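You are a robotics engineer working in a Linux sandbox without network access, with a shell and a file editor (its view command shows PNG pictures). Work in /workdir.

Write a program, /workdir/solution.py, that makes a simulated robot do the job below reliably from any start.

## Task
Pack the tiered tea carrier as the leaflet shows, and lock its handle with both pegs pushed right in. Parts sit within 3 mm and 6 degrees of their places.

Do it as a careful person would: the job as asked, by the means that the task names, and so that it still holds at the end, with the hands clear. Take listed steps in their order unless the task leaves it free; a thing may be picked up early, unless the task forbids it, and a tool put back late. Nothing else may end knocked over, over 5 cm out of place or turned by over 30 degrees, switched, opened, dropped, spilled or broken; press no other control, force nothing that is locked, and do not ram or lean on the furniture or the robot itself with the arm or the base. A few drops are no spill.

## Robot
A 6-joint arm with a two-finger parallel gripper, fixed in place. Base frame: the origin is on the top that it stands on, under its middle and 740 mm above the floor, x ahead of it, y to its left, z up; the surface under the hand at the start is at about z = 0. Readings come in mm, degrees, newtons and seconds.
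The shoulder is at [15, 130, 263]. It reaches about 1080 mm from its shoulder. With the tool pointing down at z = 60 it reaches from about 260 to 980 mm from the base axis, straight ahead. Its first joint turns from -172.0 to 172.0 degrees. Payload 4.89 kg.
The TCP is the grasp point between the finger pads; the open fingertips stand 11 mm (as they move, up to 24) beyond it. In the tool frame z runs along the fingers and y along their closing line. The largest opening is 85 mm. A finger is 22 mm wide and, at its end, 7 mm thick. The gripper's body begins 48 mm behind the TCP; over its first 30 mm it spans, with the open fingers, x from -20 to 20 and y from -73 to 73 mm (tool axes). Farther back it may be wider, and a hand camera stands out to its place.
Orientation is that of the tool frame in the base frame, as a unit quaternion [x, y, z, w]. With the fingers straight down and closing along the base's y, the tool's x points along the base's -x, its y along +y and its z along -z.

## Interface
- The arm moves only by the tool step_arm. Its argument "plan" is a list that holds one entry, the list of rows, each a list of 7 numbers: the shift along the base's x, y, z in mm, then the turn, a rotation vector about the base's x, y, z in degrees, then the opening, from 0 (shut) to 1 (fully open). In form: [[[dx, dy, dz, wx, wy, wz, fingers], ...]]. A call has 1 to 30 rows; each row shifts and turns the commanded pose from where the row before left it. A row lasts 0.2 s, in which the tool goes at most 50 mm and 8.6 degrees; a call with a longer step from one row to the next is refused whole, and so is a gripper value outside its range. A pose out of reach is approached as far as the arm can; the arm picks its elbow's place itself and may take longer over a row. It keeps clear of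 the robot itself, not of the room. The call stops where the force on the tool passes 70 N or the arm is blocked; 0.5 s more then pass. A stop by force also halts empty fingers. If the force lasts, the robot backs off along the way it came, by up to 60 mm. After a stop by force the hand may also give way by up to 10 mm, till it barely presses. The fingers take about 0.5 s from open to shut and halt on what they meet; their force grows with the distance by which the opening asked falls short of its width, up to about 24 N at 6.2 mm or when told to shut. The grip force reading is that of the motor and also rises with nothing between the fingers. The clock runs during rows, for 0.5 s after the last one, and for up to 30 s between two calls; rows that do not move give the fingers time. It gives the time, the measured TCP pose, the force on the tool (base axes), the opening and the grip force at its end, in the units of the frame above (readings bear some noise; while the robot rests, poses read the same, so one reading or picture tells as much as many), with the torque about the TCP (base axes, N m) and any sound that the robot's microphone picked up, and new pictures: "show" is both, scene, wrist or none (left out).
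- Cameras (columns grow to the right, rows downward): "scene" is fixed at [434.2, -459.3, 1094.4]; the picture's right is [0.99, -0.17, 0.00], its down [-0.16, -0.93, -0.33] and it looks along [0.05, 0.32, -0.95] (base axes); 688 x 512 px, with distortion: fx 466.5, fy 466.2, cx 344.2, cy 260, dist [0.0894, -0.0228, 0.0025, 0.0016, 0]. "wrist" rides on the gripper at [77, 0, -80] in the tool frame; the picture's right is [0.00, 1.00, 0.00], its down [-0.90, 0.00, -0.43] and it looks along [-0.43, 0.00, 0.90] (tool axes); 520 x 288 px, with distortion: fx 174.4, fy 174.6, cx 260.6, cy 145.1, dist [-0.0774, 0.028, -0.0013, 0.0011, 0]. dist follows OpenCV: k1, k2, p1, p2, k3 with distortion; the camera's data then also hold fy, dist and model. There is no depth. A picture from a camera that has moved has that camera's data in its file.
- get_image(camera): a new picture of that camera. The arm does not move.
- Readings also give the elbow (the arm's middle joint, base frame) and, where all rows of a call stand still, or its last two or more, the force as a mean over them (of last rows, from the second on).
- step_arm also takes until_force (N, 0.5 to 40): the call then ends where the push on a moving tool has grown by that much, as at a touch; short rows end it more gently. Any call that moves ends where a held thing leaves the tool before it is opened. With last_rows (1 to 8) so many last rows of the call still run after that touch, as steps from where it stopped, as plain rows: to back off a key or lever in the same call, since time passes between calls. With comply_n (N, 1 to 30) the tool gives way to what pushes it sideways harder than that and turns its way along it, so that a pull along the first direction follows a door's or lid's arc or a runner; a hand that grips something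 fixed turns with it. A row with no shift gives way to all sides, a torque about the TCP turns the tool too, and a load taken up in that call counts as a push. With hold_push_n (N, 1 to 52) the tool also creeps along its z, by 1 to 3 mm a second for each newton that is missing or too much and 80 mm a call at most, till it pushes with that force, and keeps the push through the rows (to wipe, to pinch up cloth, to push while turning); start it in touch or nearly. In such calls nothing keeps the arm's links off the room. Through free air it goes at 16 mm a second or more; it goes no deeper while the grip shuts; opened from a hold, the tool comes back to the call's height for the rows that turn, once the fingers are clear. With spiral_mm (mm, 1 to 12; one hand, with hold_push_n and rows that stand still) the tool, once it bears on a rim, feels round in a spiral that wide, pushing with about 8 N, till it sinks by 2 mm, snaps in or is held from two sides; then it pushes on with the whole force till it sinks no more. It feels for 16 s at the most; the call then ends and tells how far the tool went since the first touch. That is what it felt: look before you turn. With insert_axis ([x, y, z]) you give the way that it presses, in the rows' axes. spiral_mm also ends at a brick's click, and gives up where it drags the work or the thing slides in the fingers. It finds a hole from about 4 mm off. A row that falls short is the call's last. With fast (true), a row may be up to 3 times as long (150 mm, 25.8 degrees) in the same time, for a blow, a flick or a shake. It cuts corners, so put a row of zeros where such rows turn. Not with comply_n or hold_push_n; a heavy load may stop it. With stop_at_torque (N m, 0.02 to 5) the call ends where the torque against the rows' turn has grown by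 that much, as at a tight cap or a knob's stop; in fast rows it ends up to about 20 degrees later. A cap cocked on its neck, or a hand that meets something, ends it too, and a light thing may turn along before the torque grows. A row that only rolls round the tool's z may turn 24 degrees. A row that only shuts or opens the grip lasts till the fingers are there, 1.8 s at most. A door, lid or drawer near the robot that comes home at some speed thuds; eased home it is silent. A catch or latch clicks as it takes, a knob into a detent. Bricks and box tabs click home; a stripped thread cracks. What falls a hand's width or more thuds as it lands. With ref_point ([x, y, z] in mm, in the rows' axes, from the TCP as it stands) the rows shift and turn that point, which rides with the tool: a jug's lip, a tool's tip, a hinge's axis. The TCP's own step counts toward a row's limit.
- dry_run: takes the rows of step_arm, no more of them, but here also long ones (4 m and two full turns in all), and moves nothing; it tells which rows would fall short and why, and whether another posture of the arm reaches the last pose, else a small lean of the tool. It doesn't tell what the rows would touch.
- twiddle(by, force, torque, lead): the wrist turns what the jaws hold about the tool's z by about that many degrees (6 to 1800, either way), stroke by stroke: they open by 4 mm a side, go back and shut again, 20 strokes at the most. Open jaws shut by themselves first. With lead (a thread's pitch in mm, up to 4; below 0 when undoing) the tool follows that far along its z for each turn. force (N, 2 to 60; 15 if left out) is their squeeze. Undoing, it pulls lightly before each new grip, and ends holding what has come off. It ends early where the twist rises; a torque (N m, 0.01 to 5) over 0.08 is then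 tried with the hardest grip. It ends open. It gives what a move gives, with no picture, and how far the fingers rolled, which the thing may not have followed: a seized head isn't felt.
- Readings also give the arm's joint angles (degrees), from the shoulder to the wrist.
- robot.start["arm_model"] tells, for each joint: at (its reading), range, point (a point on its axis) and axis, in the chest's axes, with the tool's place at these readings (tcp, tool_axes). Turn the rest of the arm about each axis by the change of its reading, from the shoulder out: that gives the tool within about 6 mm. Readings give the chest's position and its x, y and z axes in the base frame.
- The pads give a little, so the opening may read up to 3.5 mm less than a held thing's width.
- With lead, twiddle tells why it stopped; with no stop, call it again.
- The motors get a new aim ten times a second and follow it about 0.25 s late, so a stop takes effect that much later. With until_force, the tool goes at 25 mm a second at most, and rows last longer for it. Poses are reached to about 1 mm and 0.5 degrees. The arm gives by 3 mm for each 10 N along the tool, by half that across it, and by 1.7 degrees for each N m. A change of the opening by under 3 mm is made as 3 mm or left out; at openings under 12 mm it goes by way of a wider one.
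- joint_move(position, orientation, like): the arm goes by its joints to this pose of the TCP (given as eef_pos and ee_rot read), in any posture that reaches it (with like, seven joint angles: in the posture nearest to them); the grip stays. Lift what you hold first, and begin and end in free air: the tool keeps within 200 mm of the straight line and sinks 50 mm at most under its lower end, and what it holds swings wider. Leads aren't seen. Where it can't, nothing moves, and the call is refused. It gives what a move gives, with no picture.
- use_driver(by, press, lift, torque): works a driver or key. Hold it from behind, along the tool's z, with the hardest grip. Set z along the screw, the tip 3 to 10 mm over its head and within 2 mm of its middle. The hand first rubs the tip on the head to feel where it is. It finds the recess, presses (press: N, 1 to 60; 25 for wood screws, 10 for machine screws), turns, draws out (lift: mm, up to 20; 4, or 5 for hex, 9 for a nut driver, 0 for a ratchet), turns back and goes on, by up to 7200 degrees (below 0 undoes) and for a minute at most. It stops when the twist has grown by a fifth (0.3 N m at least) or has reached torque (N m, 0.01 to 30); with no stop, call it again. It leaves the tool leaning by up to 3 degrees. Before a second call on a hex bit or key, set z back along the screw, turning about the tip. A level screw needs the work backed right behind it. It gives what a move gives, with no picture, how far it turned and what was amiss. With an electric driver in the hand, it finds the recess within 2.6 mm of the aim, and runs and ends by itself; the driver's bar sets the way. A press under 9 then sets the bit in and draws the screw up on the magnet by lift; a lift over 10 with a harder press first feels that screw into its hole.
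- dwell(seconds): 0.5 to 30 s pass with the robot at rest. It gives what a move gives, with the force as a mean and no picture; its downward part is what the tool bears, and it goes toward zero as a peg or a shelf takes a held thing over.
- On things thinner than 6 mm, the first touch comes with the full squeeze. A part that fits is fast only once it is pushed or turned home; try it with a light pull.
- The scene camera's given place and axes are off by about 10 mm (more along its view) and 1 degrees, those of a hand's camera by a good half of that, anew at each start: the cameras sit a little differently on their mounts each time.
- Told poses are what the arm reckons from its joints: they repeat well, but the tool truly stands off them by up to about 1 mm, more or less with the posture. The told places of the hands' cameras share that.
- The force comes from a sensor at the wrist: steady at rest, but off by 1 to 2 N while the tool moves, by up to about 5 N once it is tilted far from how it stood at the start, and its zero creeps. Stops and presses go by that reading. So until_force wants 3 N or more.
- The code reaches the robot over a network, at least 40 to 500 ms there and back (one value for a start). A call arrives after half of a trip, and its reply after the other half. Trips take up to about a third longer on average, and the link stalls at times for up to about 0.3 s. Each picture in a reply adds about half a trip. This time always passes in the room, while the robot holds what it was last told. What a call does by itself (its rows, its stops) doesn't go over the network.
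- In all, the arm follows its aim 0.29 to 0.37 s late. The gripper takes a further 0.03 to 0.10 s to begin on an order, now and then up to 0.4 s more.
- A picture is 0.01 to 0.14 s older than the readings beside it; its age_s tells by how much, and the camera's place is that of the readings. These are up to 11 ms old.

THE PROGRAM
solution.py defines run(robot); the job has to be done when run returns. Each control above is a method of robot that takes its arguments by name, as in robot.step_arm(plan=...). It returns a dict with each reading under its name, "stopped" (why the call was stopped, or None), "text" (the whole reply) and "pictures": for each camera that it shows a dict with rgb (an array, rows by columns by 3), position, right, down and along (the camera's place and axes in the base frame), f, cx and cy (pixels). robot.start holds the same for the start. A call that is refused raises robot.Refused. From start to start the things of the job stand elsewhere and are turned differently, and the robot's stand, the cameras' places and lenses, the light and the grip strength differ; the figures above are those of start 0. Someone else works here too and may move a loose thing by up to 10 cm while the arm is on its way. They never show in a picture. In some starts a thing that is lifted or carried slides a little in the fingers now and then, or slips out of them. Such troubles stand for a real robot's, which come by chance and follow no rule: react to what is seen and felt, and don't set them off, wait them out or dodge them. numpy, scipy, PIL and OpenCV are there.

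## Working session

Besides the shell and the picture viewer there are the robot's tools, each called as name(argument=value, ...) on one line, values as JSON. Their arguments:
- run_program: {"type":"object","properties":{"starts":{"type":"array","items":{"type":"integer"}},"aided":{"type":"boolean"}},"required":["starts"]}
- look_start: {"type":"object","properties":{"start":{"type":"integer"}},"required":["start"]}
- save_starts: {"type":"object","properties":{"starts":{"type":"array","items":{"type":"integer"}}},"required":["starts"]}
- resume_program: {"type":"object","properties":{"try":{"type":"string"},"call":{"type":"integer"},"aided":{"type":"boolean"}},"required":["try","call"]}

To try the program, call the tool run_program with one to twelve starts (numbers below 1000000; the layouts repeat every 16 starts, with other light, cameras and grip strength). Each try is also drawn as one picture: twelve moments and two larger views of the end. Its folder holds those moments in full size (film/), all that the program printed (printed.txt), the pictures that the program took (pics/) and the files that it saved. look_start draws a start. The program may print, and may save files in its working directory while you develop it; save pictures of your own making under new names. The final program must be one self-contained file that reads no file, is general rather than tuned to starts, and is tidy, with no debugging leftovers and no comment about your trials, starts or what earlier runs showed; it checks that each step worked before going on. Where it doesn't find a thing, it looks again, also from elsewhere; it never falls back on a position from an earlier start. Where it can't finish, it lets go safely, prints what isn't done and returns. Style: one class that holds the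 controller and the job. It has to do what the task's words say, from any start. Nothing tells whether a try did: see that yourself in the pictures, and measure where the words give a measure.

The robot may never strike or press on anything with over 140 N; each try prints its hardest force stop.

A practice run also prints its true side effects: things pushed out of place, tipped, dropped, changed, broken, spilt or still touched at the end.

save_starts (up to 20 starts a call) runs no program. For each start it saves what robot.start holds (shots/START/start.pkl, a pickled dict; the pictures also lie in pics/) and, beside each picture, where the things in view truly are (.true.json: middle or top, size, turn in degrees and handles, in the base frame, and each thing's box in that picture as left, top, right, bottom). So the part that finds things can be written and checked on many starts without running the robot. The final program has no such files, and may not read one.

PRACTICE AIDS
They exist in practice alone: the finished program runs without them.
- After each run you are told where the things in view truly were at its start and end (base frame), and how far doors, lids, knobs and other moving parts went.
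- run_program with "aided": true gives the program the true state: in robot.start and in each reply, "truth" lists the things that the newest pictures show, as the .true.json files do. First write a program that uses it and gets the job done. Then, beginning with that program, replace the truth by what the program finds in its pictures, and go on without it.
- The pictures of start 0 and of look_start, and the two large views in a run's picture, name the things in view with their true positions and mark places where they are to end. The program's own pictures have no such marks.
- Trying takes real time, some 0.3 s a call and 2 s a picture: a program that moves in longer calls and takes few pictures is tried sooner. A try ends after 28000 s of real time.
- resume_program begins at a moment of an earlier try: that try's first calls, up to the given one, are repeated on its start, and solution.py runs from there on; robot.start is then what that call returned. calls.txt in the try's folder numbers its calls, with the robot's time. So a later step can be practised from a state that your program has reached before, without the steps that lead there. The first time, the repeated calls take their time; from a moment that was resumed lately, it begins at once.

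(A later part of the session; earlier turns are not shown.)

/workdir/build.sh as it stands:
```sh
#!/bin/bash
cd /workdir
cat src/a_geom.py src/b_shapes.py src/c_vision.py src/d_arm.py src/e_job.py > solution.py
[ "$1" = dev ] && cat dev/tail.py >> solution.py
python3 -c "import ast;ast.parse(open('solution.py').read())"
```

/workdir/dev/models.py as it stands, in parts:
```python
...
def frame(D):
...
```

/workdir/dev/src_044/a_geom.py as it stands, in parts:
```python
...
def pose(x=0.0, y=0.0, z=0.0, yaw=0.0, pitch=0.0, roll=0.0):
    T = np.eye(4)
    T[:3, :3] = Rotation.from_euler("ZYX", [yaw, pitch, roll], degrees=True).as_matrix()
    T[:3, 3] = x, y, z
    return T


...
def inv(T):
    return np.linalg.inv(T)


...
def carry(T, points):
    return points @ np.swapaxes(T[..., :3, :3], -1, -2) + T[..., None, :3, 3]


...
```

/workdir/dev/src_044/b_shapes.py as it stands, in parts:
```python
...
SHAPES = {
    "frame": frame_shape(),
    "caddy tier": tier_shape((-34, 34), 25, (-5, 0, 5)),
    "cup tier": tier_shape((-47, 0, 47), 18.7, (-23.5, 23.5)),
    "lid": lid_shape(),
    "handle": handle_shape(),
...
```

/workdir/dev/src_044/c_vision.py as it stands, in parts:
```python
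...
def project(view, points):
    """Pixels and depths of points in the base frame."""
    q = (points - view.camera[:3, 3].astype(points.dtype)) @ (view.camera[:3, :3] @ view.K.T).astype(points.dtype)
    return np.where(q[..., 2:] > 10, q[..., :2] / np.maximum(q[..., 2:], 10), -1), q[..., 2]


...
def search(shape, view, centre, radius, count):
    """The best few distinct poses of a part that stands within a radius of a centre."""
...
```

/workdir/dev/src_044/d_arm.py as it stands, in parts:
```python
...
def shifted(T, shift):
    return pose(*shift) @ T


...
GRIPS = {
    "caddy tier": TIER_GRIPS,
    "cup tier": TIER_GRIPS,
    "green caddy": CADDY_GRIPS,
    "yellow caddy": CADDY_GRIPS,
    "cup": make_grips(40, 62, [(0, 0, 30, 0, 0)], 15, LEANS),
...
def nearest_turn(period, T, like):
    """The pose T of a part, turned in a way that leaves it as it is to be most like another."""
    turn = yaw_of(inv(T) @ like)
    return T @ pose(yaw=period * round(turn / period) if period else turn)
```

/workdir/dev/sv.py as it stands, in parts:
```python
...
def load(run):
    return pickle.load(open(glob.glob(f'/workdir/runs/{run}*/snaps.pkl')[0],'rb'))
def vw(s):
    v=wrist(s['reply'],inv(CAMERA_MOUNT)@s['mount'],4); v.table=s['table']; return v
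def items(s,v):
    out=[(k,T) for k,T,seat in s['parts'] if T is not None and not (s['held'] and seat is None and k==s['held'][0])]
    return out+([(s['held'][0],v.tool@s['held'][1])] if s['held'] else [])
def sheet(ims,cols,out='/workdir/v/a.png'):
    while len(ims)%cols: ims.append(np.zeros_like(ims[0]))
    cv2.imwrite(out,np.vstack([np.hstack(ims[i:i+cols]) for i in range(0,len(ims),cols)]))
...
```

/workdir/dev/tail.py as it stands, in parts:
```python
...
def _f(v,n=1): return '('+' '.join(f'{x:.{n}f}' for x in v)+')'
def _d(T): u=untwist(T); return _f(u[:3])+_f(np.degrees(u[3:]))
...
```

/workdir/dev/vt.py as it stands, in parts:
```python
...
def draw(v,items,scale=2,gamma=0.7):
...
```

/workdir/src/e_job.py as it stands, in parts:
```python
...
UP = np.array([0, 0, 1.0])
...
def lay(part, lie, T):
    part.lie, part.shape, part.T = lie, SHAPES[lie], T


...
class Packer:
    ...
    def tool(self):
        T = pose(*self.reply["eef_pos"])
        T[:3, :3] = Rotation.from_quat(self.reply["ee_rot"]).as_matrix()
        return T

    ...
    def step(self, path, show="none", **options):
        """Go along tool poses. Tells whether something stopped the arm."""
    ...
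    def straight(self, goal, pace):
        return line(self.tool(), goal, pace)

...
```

View /workdir/runs/048_start456779/film.png

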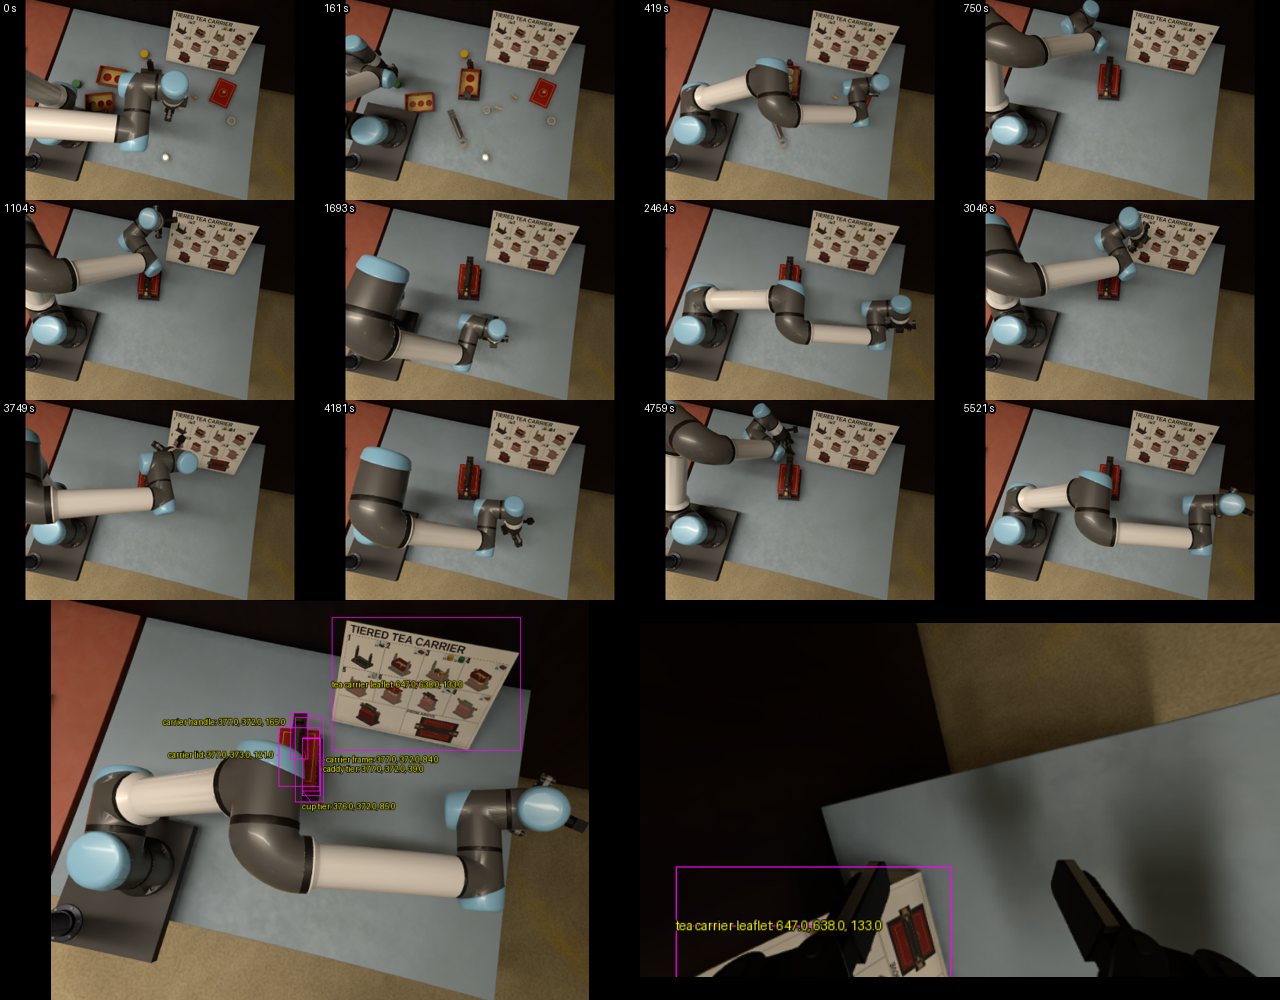

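```bash
cd /workdir/dev; cat sv.py; cat hook_resume.py; cat resume.txt | head; grep -h -E "mount|stock" ../runs/047_start102/log.txt ../runs/045_start86/log.txt ../runs/044_start70/log.txt | cut -c1-230; python3 - <<'E'
from t46 import *
S=load('048_start456779')
for s in S:
    if 270<s['call']<312: print(s['call'],np.round(s['reply']['eef_pos']))
print(S[-1]['outline'][:,0].round().tolist()); print(S[-1]['leaflet'][:3,3])
E
```

```text
from vt import *
import glob
def load(run):
    return pickle.load(open(glob.glob(f'/workdir/runs/{run}*/snaps.pkl')[0],'rb'))
def vw(s):
    v=wrist(s['reply'],inv(CAMERA_MOUNT)@s['mount'],4); v.table=s['table']; return v
def items(s,v):
    out=[(k,T) for k,T,seat in s['parts'] if T is not None and not (s['held'] and seat is None and k==s['held'][0])]
    return out+([(s['held'][0],v.tool@s['held'][1])] if s['held'] else [])
def sheet(ims,cols,out='/workdir/v/a.png'):
    while len(ims)%cols: ims.append(np.zeros_like(ims[0]))
    cv2.imwrite(out,np.vstack([np.hstack(ims[i:i+cols]) for i in range(0,len(ims),cols)]))
if __name__=='__main__':
    S=load(sys.argv[1]); mode=sys.argv[2]; ims=[]
    for c in map(int,sys.argv[3:]):
        s=min(S,key=lambda s:abs(s['call']-c)); v=vw(s)
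        if 'z' in mode: im=draw(v,items(s,v) if 'o' in mode else [],4)[70*4:220*4,185*4:335*4]; im=cv2.resize(im,(440,440),interpolation=cv2.INTER_AREA)
        else: im=draw(v,items(s,v) if 'o' in mode else [],1.3)
        cv2.putText(im,str(s['call']),(4,16),0,0.55,(0,255,255),1); ims.append(im)
    sheet(ims,4 if 'z' in mode else 2)
_RUN,_CALL,_KIND=None,None,None
def _pack(self):
    p0=np.array(self.reply['time_s']); best=None
    for l in open('/workdir/dev/resume.txt'):
        run,call,kind=l.strip().split(',')
        t=[float(x.split()[1]) for x in open(f'/workdir/runs/{run}/calls.txt') if x.split()[0]==call][0]
        if best is None or abs(t-p0)<best[0]: best=(abs(t-p0),run,int(call),kind)
    _,run,call,kind=best; L('resume',best)
    S=pickle.load(open(f'/workdir/runs/{run}/snaps.pkl','rb')); s=[s for s in S if s['call']<=call][-1]; del S
    self.mount,self.table,self.outline,self.leaflet,self.room=s['mount'],s['table'],s['outline'],s['leaflet'],s['room']
    for q,(k,T,seat) in zip(self.parts,s['parts']): lay(q,k,T); q.seat=seat
    q=[q for q in self.parts if q.kind==kind and q.seat is None][0]; mislay(q,self.tool()[:3,3]); self.opening=self.reply['opening']
    self.attempt(self.get_clear,self.look_again)
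    kind,seat=self.next_step(); t=self.insist(partial(self.do_step,kind,seat)); print('result',t); self.attempt(self.get_clear)
Packer.pack=_pack
_mv=Packer.move
def _move(self,path,**k):
    f0=self.reply['wrist_force']; p0=self.tool()
    try: _mv(self,path,**k)
    finally:
        e=inv(path[-1])@self.tool()
        if np.linalg.norm(e[:3,3])>2.5 or np.linalg.norm(f0)>8: L('  move off',_d(e),'F0',_f(f0),'F',_f(self.reply['wrist_force']),self.reply['opening'])
Packer.move=_move
035_start22,291,lid
035_start24,282,lid
035_start28,279,lid
035_start25,33,caddy tier
035_start16,296,handle
035_start31,317,handle
035_start30,307,handle
[12] mount (0.4 -1.1 1.7)(-0.6 0.0 0.3) 4
[25] mount (-0.5 -2.1 2.2)(-0.7 0.1 0.3) 5
[25] stock [('frame', '(473 366 83)'), ('caddy tier', '(244 446 6)'), ('green caddy', '(123 198 -20)'), ('yellow caddy', '(67 375 -20)'), ('cup tier', '(279 214 166)'), ('cup', '(895 279 -20)'), ('cup', '(951 419 -20)'), ('cup', '
[12] mount (4.4 -4.9 5.0)(-0.3 -0.3 -0.5) 4
[25] mount (3.5 -5.1 5.6)(-0.4 -0.3 -0.5) 5
[25] stock [('frame', '(474 367 83)'), ('caddy tier', '(245 446 6)'), ('green caddy', '(125 198 -20)'), ('yellow caddy', '(68 375 -20)'), ('cup tier', '(280 215 166)'), ('cup', '(898 279 -20)'), ('cup', '(706 189 -20)'), ('cup', '
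[12] mount (-1.4 -0.7 3.8)(-0.5 0.7 -0.6) 4
[25] mount (-1.9 -1.0 3.9)(-0.5 0.7 -0.5) 5
[25] stock [('frame', '(473 367 83)'), ('caddy tier', '(244 446 6)'), ('green caddy', '(123 200 -20)'), ('yellow caddy', '(67 375 -20)'), ('cup tier', '(279 215 166)'), ('cup', '(704 190 -20)'), ('cup', '(947 418 -20)'), ('cup', '
274 [125. 566. 140.]
276 [220. 600. 236.]
278 [233. 520. 222.]
280 [232. 587. 233.]
282 [162. 566.  74.]
284 [204. 585.  68.]
287 [149. 588.  75.]
290 [169. 591. 112.]
291 [169. 591.  68.]
301 [440. 524. 235.]
303 [520. 508. 222.]
305 [456. 531. 233.]
307 [718. 504.  99.]
309 [704. 485.  72.]
311 [676. 506. 107.]
[[1036.0, 728.0], [1008.0, 756.0], [420.0, 770.0], [-42.0, 770.0], [-182.0, 756.0], [-196.0, 644.0], [-224.0, 392.0], [-224.0, 322.0], [-182.0, 84.0], [182.0, -112.0], [434.0, -126.0], [1008.0, -126.0], [1036.0, 266.0]]
[644. 608.   0.]
```

```bash
cd /workdir/dev; python3 sv.py 048_start456779 n 301 303 317 323 343 353 
```

```text
(no output)
```

View /workdir/v/a.png

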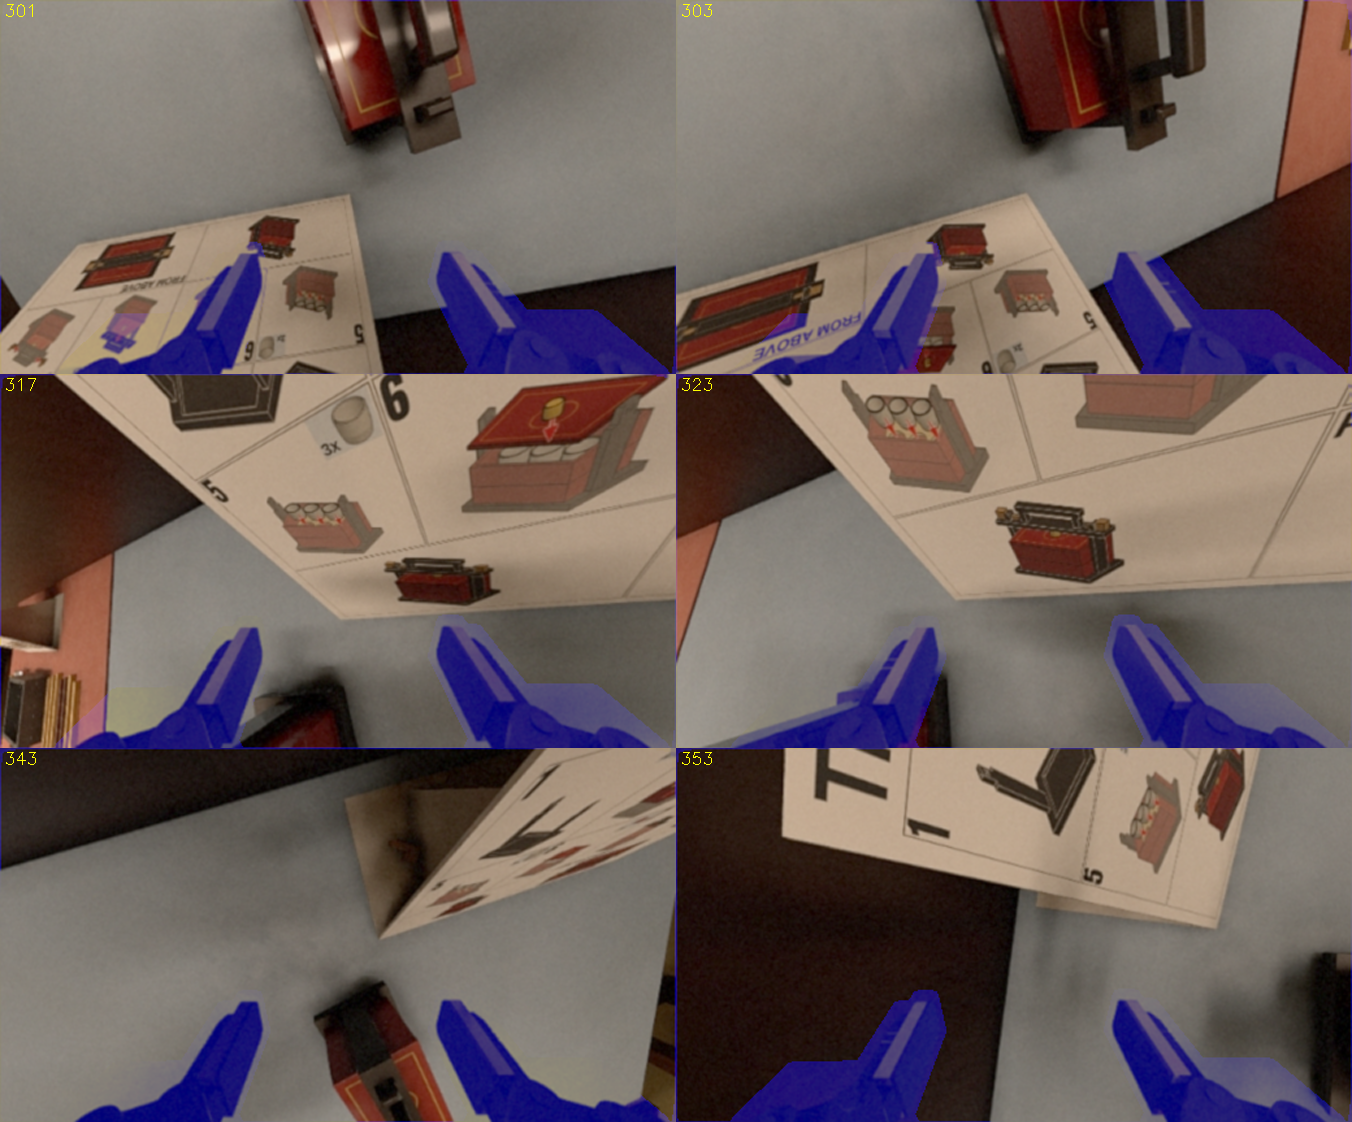

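```bash
cd /workdir; cp -r src dev/src_048; cat > dev/hook_post.py <<'E'
def _truth(self,tag):
    tr={}
    for cam in ('wrist','scene'):
        for t in self.robot.get_image(camera=cam).get('truth',[]): tr[t['name']]=t
    f,c=tr['carrier frame'],tr['cup tier']
    if tag=='a': print(f,c)
    F=pose(*f['centre'][:2],0,f['yaw'] if 'yaw' in f else f['turn'])
    print(tag,'frame est-true',_d(inv(nearest_turn(180,F,self.frame.T))@self.frame.T),'tier true in true frame',_f(carry(inv(nearest_turn(180,F,self.frame.T)),np.array([c['centre']]))[0]),c.get('tilt'),
          'est',_f(carry(inv(self.frame.T)@self.tool()@self.held.T,SHAPES['cup tier'].middle[None])[0]),'F',_f(self.frame.T[:3,:3].T@self.reply['wrist_force']),'M',_f(self.frame.T[:3,:3].T@self.reply['torque'],2))
def _pack(self):
    S=pickle.load(open(f'/workdir/runs/048_start70006/snaps.pkl','rb')); s=[s for s in S if s['call']<=117][-1]; del S
    self.mount,self.table,self.outline,self.leaflet,self.room=s['mount'],s['table'],s['outline'],s['leaflet'],s['room']
    for q,(k,T,seat) in zip(self.parts,s['parts']): lay(q,k,T); q.seat=seat
    q=[q for q in self.parts if q.kind=='cup tier'][0]; q.grips=GRIPS['cup tier']; self.opening=0
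    self.held=SimpleNamespace(part=q,origin=q.T,T=s['held'][1],seen=s['held'][3])
    _truth(self,'a'); top=self.tool()
    for dx in (0,2,-2):
        self.step(self.straight(shifted(top,self.frame.T[:3,0]*dx),5)); _truth(self,f'top {dx}')
        print(self.step(self.straight(shifted(self.tool(),-70*UP),5),until_force=6)); _truth(self,f'down {dx}')
        self.step(self.straight(shifted(top,self.frame.T[:3,0]*dx),5))
Packer.pack=_pack
E
cp dev/hook_post.py dev/hook.py; ./build.sh dev; python3 -c "
import json;d=json.load(open('shots/0/pics/000_scene.true.json'));print(str(d)[:600])"
```

```text
{'time_s': 0.0, 'things': [{'name': 'carrier frame', 'centre': [523.0, -25.0, 84.0], 'size': [194.0, 126.0, 168.0], 'yaw': 46.0, 'tilt': 0, 'foot_top_z': [0.0, 168.0], 'box': [304, 170, 391, 274]}, {'name': 'caddy tier', 'centre': [413.0, 185.0, 26.0], 'size': [160.0, 110.0, 51.0], 'yaw': -90.0, 'tilt': 0, 'foot_top_z': [0.0, 51.0], 'box': [266, 124, 318, 193]}, {'name': 'green tea caddy', 'centre': [337.0, -29.0, 17.0], 'size': [48.0, 48.0, 33.0], 'yaw': -76.0, 'tilt': 0, 'foot_top_z': [0.0, 33.0], 'box': [263, 230, 284, 253]}, {'name': 'yellow tea caddy', 'centre': [260.0, 300.0, 17.0], 'siz
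```

resume_program(try="048_start70006", call=117, aided=true)

```text
start 70006: the program ran to its end; ended at 422 s after 23 calls; force stops 0; side effects: tc high is still touched; picture: runs/049_start70006/film.png
truly, at the start (base frame, mm): carrier frame middle [473.0, 367.0, 84.0], turned 83.0 degrees; caddy tier middle [244.0, 446.0, 26.0], turned -174.0 degrees; green tea caddy middle [124.0, 200.0, 17.0], turned 142.0 degrees; yellow tea caddy middle [67.0, 375.0, 17.0], turned -99.0 degrees; cup tier middle [279.0, 215.0, 26.0], turned -14.0 degrees; tasting cup middle [894.0, 280.0, 17.0], turned 61.0 degrees; tasting cup middle [949.0, 419.0, 17.0], turned 121.0 degrees; tasting cup middle [704.0, 191.0, 17.0], turned -18.0 degrees; carrier lid middle [736.0, 362.0, 16.0], turned -156.0 degrees; carrier handle middle [568.0, 154.0, 26.0], turned 137.0 degrees; locking peg middle [596.0, 395.0, 10.0], turned -76.0 degrees; locking peg middle [786.0, 241.0, 10.0], turned -86.0 degrees
truly, at the end (base frame, mm): carrier frame middle [473.0, 366.0, 84.0], turned 83.0 degrees; caddy tier middle [474.0, 366.0, 39.0], turned -97.0 degrees; cup tier middle [473.0, 366.0, 219.0], turned -96.0 degrees; tasting cup middle [894.0, 280.0, 17.0], turned 61.0 degrees; tasting cup middle [949.0, 419.0, 17.0], turned 121.0 degrees; tasting cup middle [704.0, 191.0, 17.0], turned -18.0 degrees; carrier lid middle [736.0, 362.0, 16.0], turned -156.0 degrees; carrier handle middle [568.0, 154.0, 26.0], turned 137.0 degrees; locking peg middle [596.0, 395.0, 10.0], turned -76.0 degrees; locking peg middle [786.0, 241.0, 10.0], turned -86.0 degrees; tea carrier leaflet middle [805.0, 637.0, 133.0], turned -5.0 degrees
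{'name': 'carrier frame', 'centre': [473.0, 367.0, 84.0], 'size': [194.0, 126.0, 168.0], 'yaw': 83.0, 'tilt': 0, 'foot_top_z': [0.0, 168.0]} {'name': 'cup tier', 'centre': [474.0, 370.0, 217.0], 'size': [160.0, 110.0, 51.0], 'yaw': -97.0, 'tilt': 0, 'foot_top_z': [191.0, 243.0]}
a frame est-true (2.5 -0.7 0.2)(-0.0 -0.0 0.6) tier true in true frame (3.1 -0.6 217.0) 0 est (0.1 0.8 217.6) F (0.3 0.1 -2.0) M (-0.12 0.03 0.01)
top 0 frame est-true (2.5 -0.7 0.2)(-0.0 -0.0 0.6) tier true in true frame (3.1 -0.6 217.0) 0 est (0.1 0.8 217.6) F (0.3 0.3 -1.9) M (-0.15 0.02 0.00)
True
down 0 frame est-true (2.5 -0.7 0.2)(-0.0 -0.0 0.6) tier true in true frame (2.1 -0.7 183.0) 5 est (-0.1 0.1 183.5) F (-0.4 0.5 -1.8) M (-0.16 -0.06 -0.02)
top 2 frame est-true (2.5 -0.7 0.2)(-0.0 -0.0 0.6) tier true in true frame (5.0 0.6 217.0) 5 est (2.1 1.3 217.6) F (0.2 0.2 -2.1) M (-0.13 0.02 -0.01)
False
down 2 frame est-true (2.5 -0.7 0.2)(-0.0 -0.0 0.6) tier true in true frame (4.1 -0.5 150.0) 27 est (2.7 0.8 149.3) F (-0.2 0.1 2.2) M (0.03 -0.30 0.01)
top -2 frame est-true (2.5 -0.7 0.2)(-0.0 -0.0 0.6) tier true in true frame (1.0 0.1 217.0) 27 est (-1.0 0.9 217.5) F (0.2 0.6 -2.1) M (-0.19 0.04 -0.02)
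True
down -2 frame est-true (2.4 0.3 0.2)(-0.0 -0.0 0.6) tier true in true frame (0.9 1.1 152.0) 26 est (-0.6 1.1 151.2) F (0.7 0.6 -2.0) M (-0.19 -0.05 -0.05)
```

```bash
cd /workdir; rm dev/hook.py; ./build.sh dev; cd dev; python3 - <<'E'
from t46 import *
S=load('048_start70006'); ims=[]
true=pose(473,367,0,83.2)
for c in (45,51,115):
    i=[i for i,s in enumerate(S) if s['call']==c][0]; s=S[i]; v=vw(s)
    F=S[i+1]['parts'][0][1]
    u=project(v,true[None,:3,3]+[0,0,60])[0][0]*4
    for it in ([],[('frame',F)]):
        im=draw(v,it,4); x0=int(np.clip(u[0]-330,0,im.shape[1]-660)); y0=int(np.clip(u[1]-230,0,im.shape[0]-460))
        ims.append(im[y0:y0+460,x0:x0+660])
sheet(ims,2)
E
```

```text
(no output)
```

View /workdir/v/a.png

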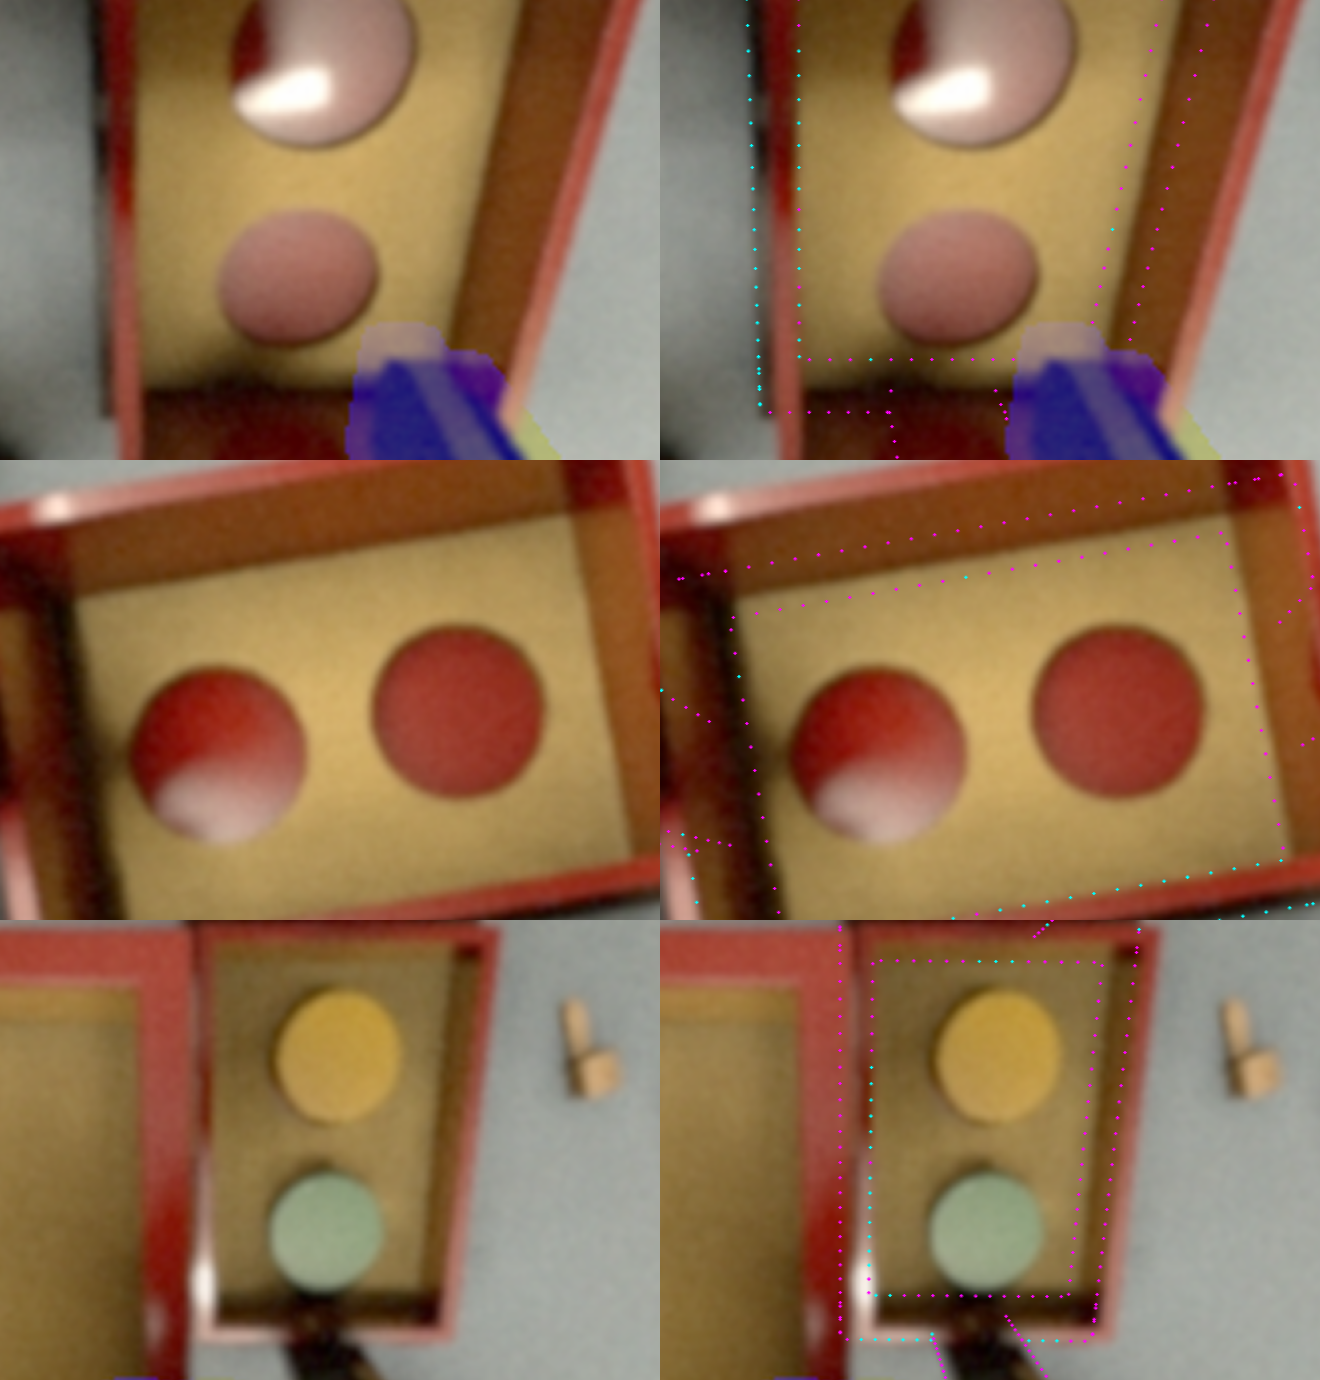

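```bash
cd /workdir; awk '/^\[1(2[5-9]|[3-8][0-9])\]/' runs/048_start3026/log.txt | cut -c1-110 | head -48; echo; grep -E "TROUBLE|hunted|SET DOWN|GRASP (green|handle)" runs/048_start50004/log.txt | cut -c1-110 | head -30
```

```text
[128]  carrier (0.0 0.5 -0.1)(0.0 -0.0 -0.4) True 0.49/83
[130]  at (-0.4 -0.2 -0.6) F (-0.3 -0.7 0.4) stop
[133]  carrier (-0.3 -0.7 -0.0)(-0.0 -0.0 0.4) True 0.70/180
[133]  SEAT yellow caddy (-0.2 0.2 -1.6)(0.2 -0.6 0.0) 0.90
[134] GRASP cup tier 6 ('(5 212 46 140 -32 0)', 3) cpu 0.4 t 362.5
[135]  track cup tier True (0.3 -0.0 -0.1) 0.6
[136]  track cup tier True (-0.1 -0.0 -0.0) 0.58
[138]  closed 5.9 (-0.1 0.8 0.3) 0.77/69
[142]  slid -5.3 0.1
[142]  carrier (0.0 0.1 0.0)(-0.0 -0.0 0.0) False 0.81/13
[144]  carrier (-0.2 0.2 0.1)(-0.0 -0.0 0.0) True 0.87/245
[147]  carrier (0.1 0.2 -0.0)(0.0 0.0 0.0) False 0.89/34
[149]  at (0.3 0.1 4.8) F (1.6 -0.1 -2.4) stop
[150]  carrier (0.0 -0.1 -0.0)(0.0 -0.0 0.0) False 0.83/34
[152]  at (0.1 0.2 5.8) F (1.7 -0.2 -2.0) stop
[153]  carrier (0.1 0.1 -0.0)(0.0 -0.0 -0.0) False 0.89/32
[155]  at (-0.2 0.2 4.6) F (1.7 0.8 -2.1) stop
[156]  carrier (-0.1 -0.2 -0.0)(0.0 -0.0 -0.0) False 0.85/33
[158]  at (0.6 0.4 3.9) F (2.4 -0.1 -3.4) stop
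[159]  carrier (0.0 0.2 -0.1)(-0.0 -0.0 -0.1) False 0.89/32
[161]  at (-0.4 0.2 5.5) F (1.6 0.7 -2.5) stop
[162]  carrier (-0.4 -0.0 0.0)(0.0 -0.0 0.1) False 0.83/32
[164]  at (0.4 -0.4 4.6) F (1.5 0.2 -1.2) stop
[165]  carrier (0.2 -0.1 -0.0)(0.0 0.0 0.0) False 0.83/33
[167]  at (-0.2 0.5 3.3) F (1.8 0.5 -2.7) stop
[167] TROUBLE the cup tier doesn't go down into its place
[172]  carrier (-0.0 -0.0 -0.0)(-0.0 0.0 -0.0) False 0.00/0
[174]  carrier (0.8 0.7 0.1)(-0.0 -0.0 -0.2) True 0.95/243
[177]  carrier (-0.2 -0.7 -0.1)(0.0 0.0 -0.1) False 0.89/33
[179]  at (0.2 -0.5 -0.1) F (-1.8 -1.2 1.4) stop
[182]  carrier (-0.3 -0.1 -0.1)(0.0 -0.0 0.1) True 0.86/66
[182]  SEAT cup tier (0.1 -0.7 0.2)(0.0 -0.1 -0.2) 0.89
[183] GRASP cup 40 ('(-32 666 36 70 0 0)', 1) cpu 0.2 t 475.8
[184]  track cup True (-0.2 0.0 -0.0) 0.7
[185]  track cup True (0.0 -0.2 -0.0) 0.65
[187]  closed 38.8

[45] GRASP green caddy 47.5 ('(57 313 34 -170 -8 0)', 1) cpu 0.2 t 162.4
[52] TROUBLE the green caddy slipped out of the fingers
[68] hunted green caddy upside down (569 318 -0 180 0)
[70] GRASP green caddy upside down 47.5 ('(31 600 27 120 -40 0)', 1) cpu 0.7 t 221.4
[83]  SET DOWN
[95] hunted green caddy upside down (593 275 6 179 0)
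[97] GRASP green caddy upside down 47.5 ('(28 595 33 -31 -40 -0)', 1) cpu 1.1 t 287.8
[113]  SET DOWN
[125] hunted green caddy upside down (491 -473 -0 180 0)
[127] GRASP green caddy upside down 47.5 ('(-48 649 27 135 -40 0)', 1) cpu 0.6 t 376.1
[141]  SET DOWN
[153] hunted green caddy upside down (404 444 6 0 0)
[155] GRASP green caddy upside down 47.5 ('(53 556 33 0 -40 0)', 1) cpu 0.6 t 450.1
[159] TROUBLE the fingers didn't close on the green caddy
[174] hunted green caddy on its side (420 445 0 -90 0)
[175] GRASP green caddy on its side 47.5 None cpu 0.5 t 497.3
[176] GRASP green caddy on its side 47.5 ('(51 572 32 -90 0 0)', 1) cpu 0.1 t 497.3
[189]  SET DOWN
[203] hunted green caddy on its side (504 338 0 -29 0)
[205] GRASP green caddy on its side 47.5 ('(38 554 33 -29 -48 0)', 1) cpu 0.9 t 569.5
[221]  SET DOWN
[234] hunted green caddy (531 -100 -0 0 0)
[235] GRASP green caddy 47.5 ('(-12 482 34 90 -8 0)', 1) cpu 0.2 t 657.5
[366] GRASP handle 17.7 ('(-40 431 50 127 -0 -0)', 1) cpu 0.1 t 1000.5
[373] TROUBLE the handle slipped out of the fingers
[380] hunted handle (390 -279 -0 127 0)
[381] GRASP handle 17.7 ('(-40 432 50 127 -0 0)', 1) cpu 0.1 t 1029.4
```

```bash
cd /workdir; python3 - <<'E'
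import glob,re,numpy as np
rows={}
for f in sorted(glob.glob('runs/04[4-8]_*/log.txt')):
    L=open(f).read().splitlines()
    for a,b in zip(L,L[1:]):
        m=re.search(r'SEAT ([a-z ]+) \(([^)]*)\)\(([^)]*)\) ([\d.]+)',b); c=re.search(r'carrier \(([^)]*)\)',a)
        if m and c: rows.setdefault(m[1].split()[-1] if 'tier' not in m[1] else m[1],[]).append([*map(float,c[1].split()[:2]),*map(float,m[2].split())])
for k,r in rows.items():
    r=np.array(r); print(k,len(r),'rms carrier shift',np.sqrt((r[:,:2]**2).mean(0)).round(2),'max',abs(r[:,:2]).max(0),'| off rms',np.sqrt((r[:,2:]**2).mean(0)).round(2),'max',abs(r[:,2:]).max(0), 'n>1.5:',(abs(r[:,:2]).max(1)>1.5).sum())
E
```

```text
caddy tier 61 rms carrier shift [0.6  0.31] max [4.1 1.4] | off rms [0.65 0.36 0.28] max [3.9 0.9 0.8] n>1.5: 2
caddy 120 rms carrier shift [0.21 0.23] max [1.  0.7] | off rms [0.55 0.42 1.38] max [1.5 1.  2.6] n>1.5: 0
cup tier 61 rms carrier shift [0.28 0.95] max [0.9 7.1] | off rms [0.42 1.34 0.25] max [1.  7.2 0.6] n>1.5: 1
cup 178 rms carrier shift [0.25 0.26] max [0.7 0.8] | off rms [0.71 0.56 1.31] max [2.4 1.7 5.2] n>1.5: 0
lid 59 rms carrier shift [0.24 0.21] max [0.6 0.6] | off rms [0.55 0.4  0.75] max [1.5 1.1 1.8] n>1.5: 0
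handle 60 rms carrier shift [0.28 0.19] max [0.6 0.5] | off rms [0.68 0.38 0.83] max [1.5 1.1 2.6] n>1.5: 0
```

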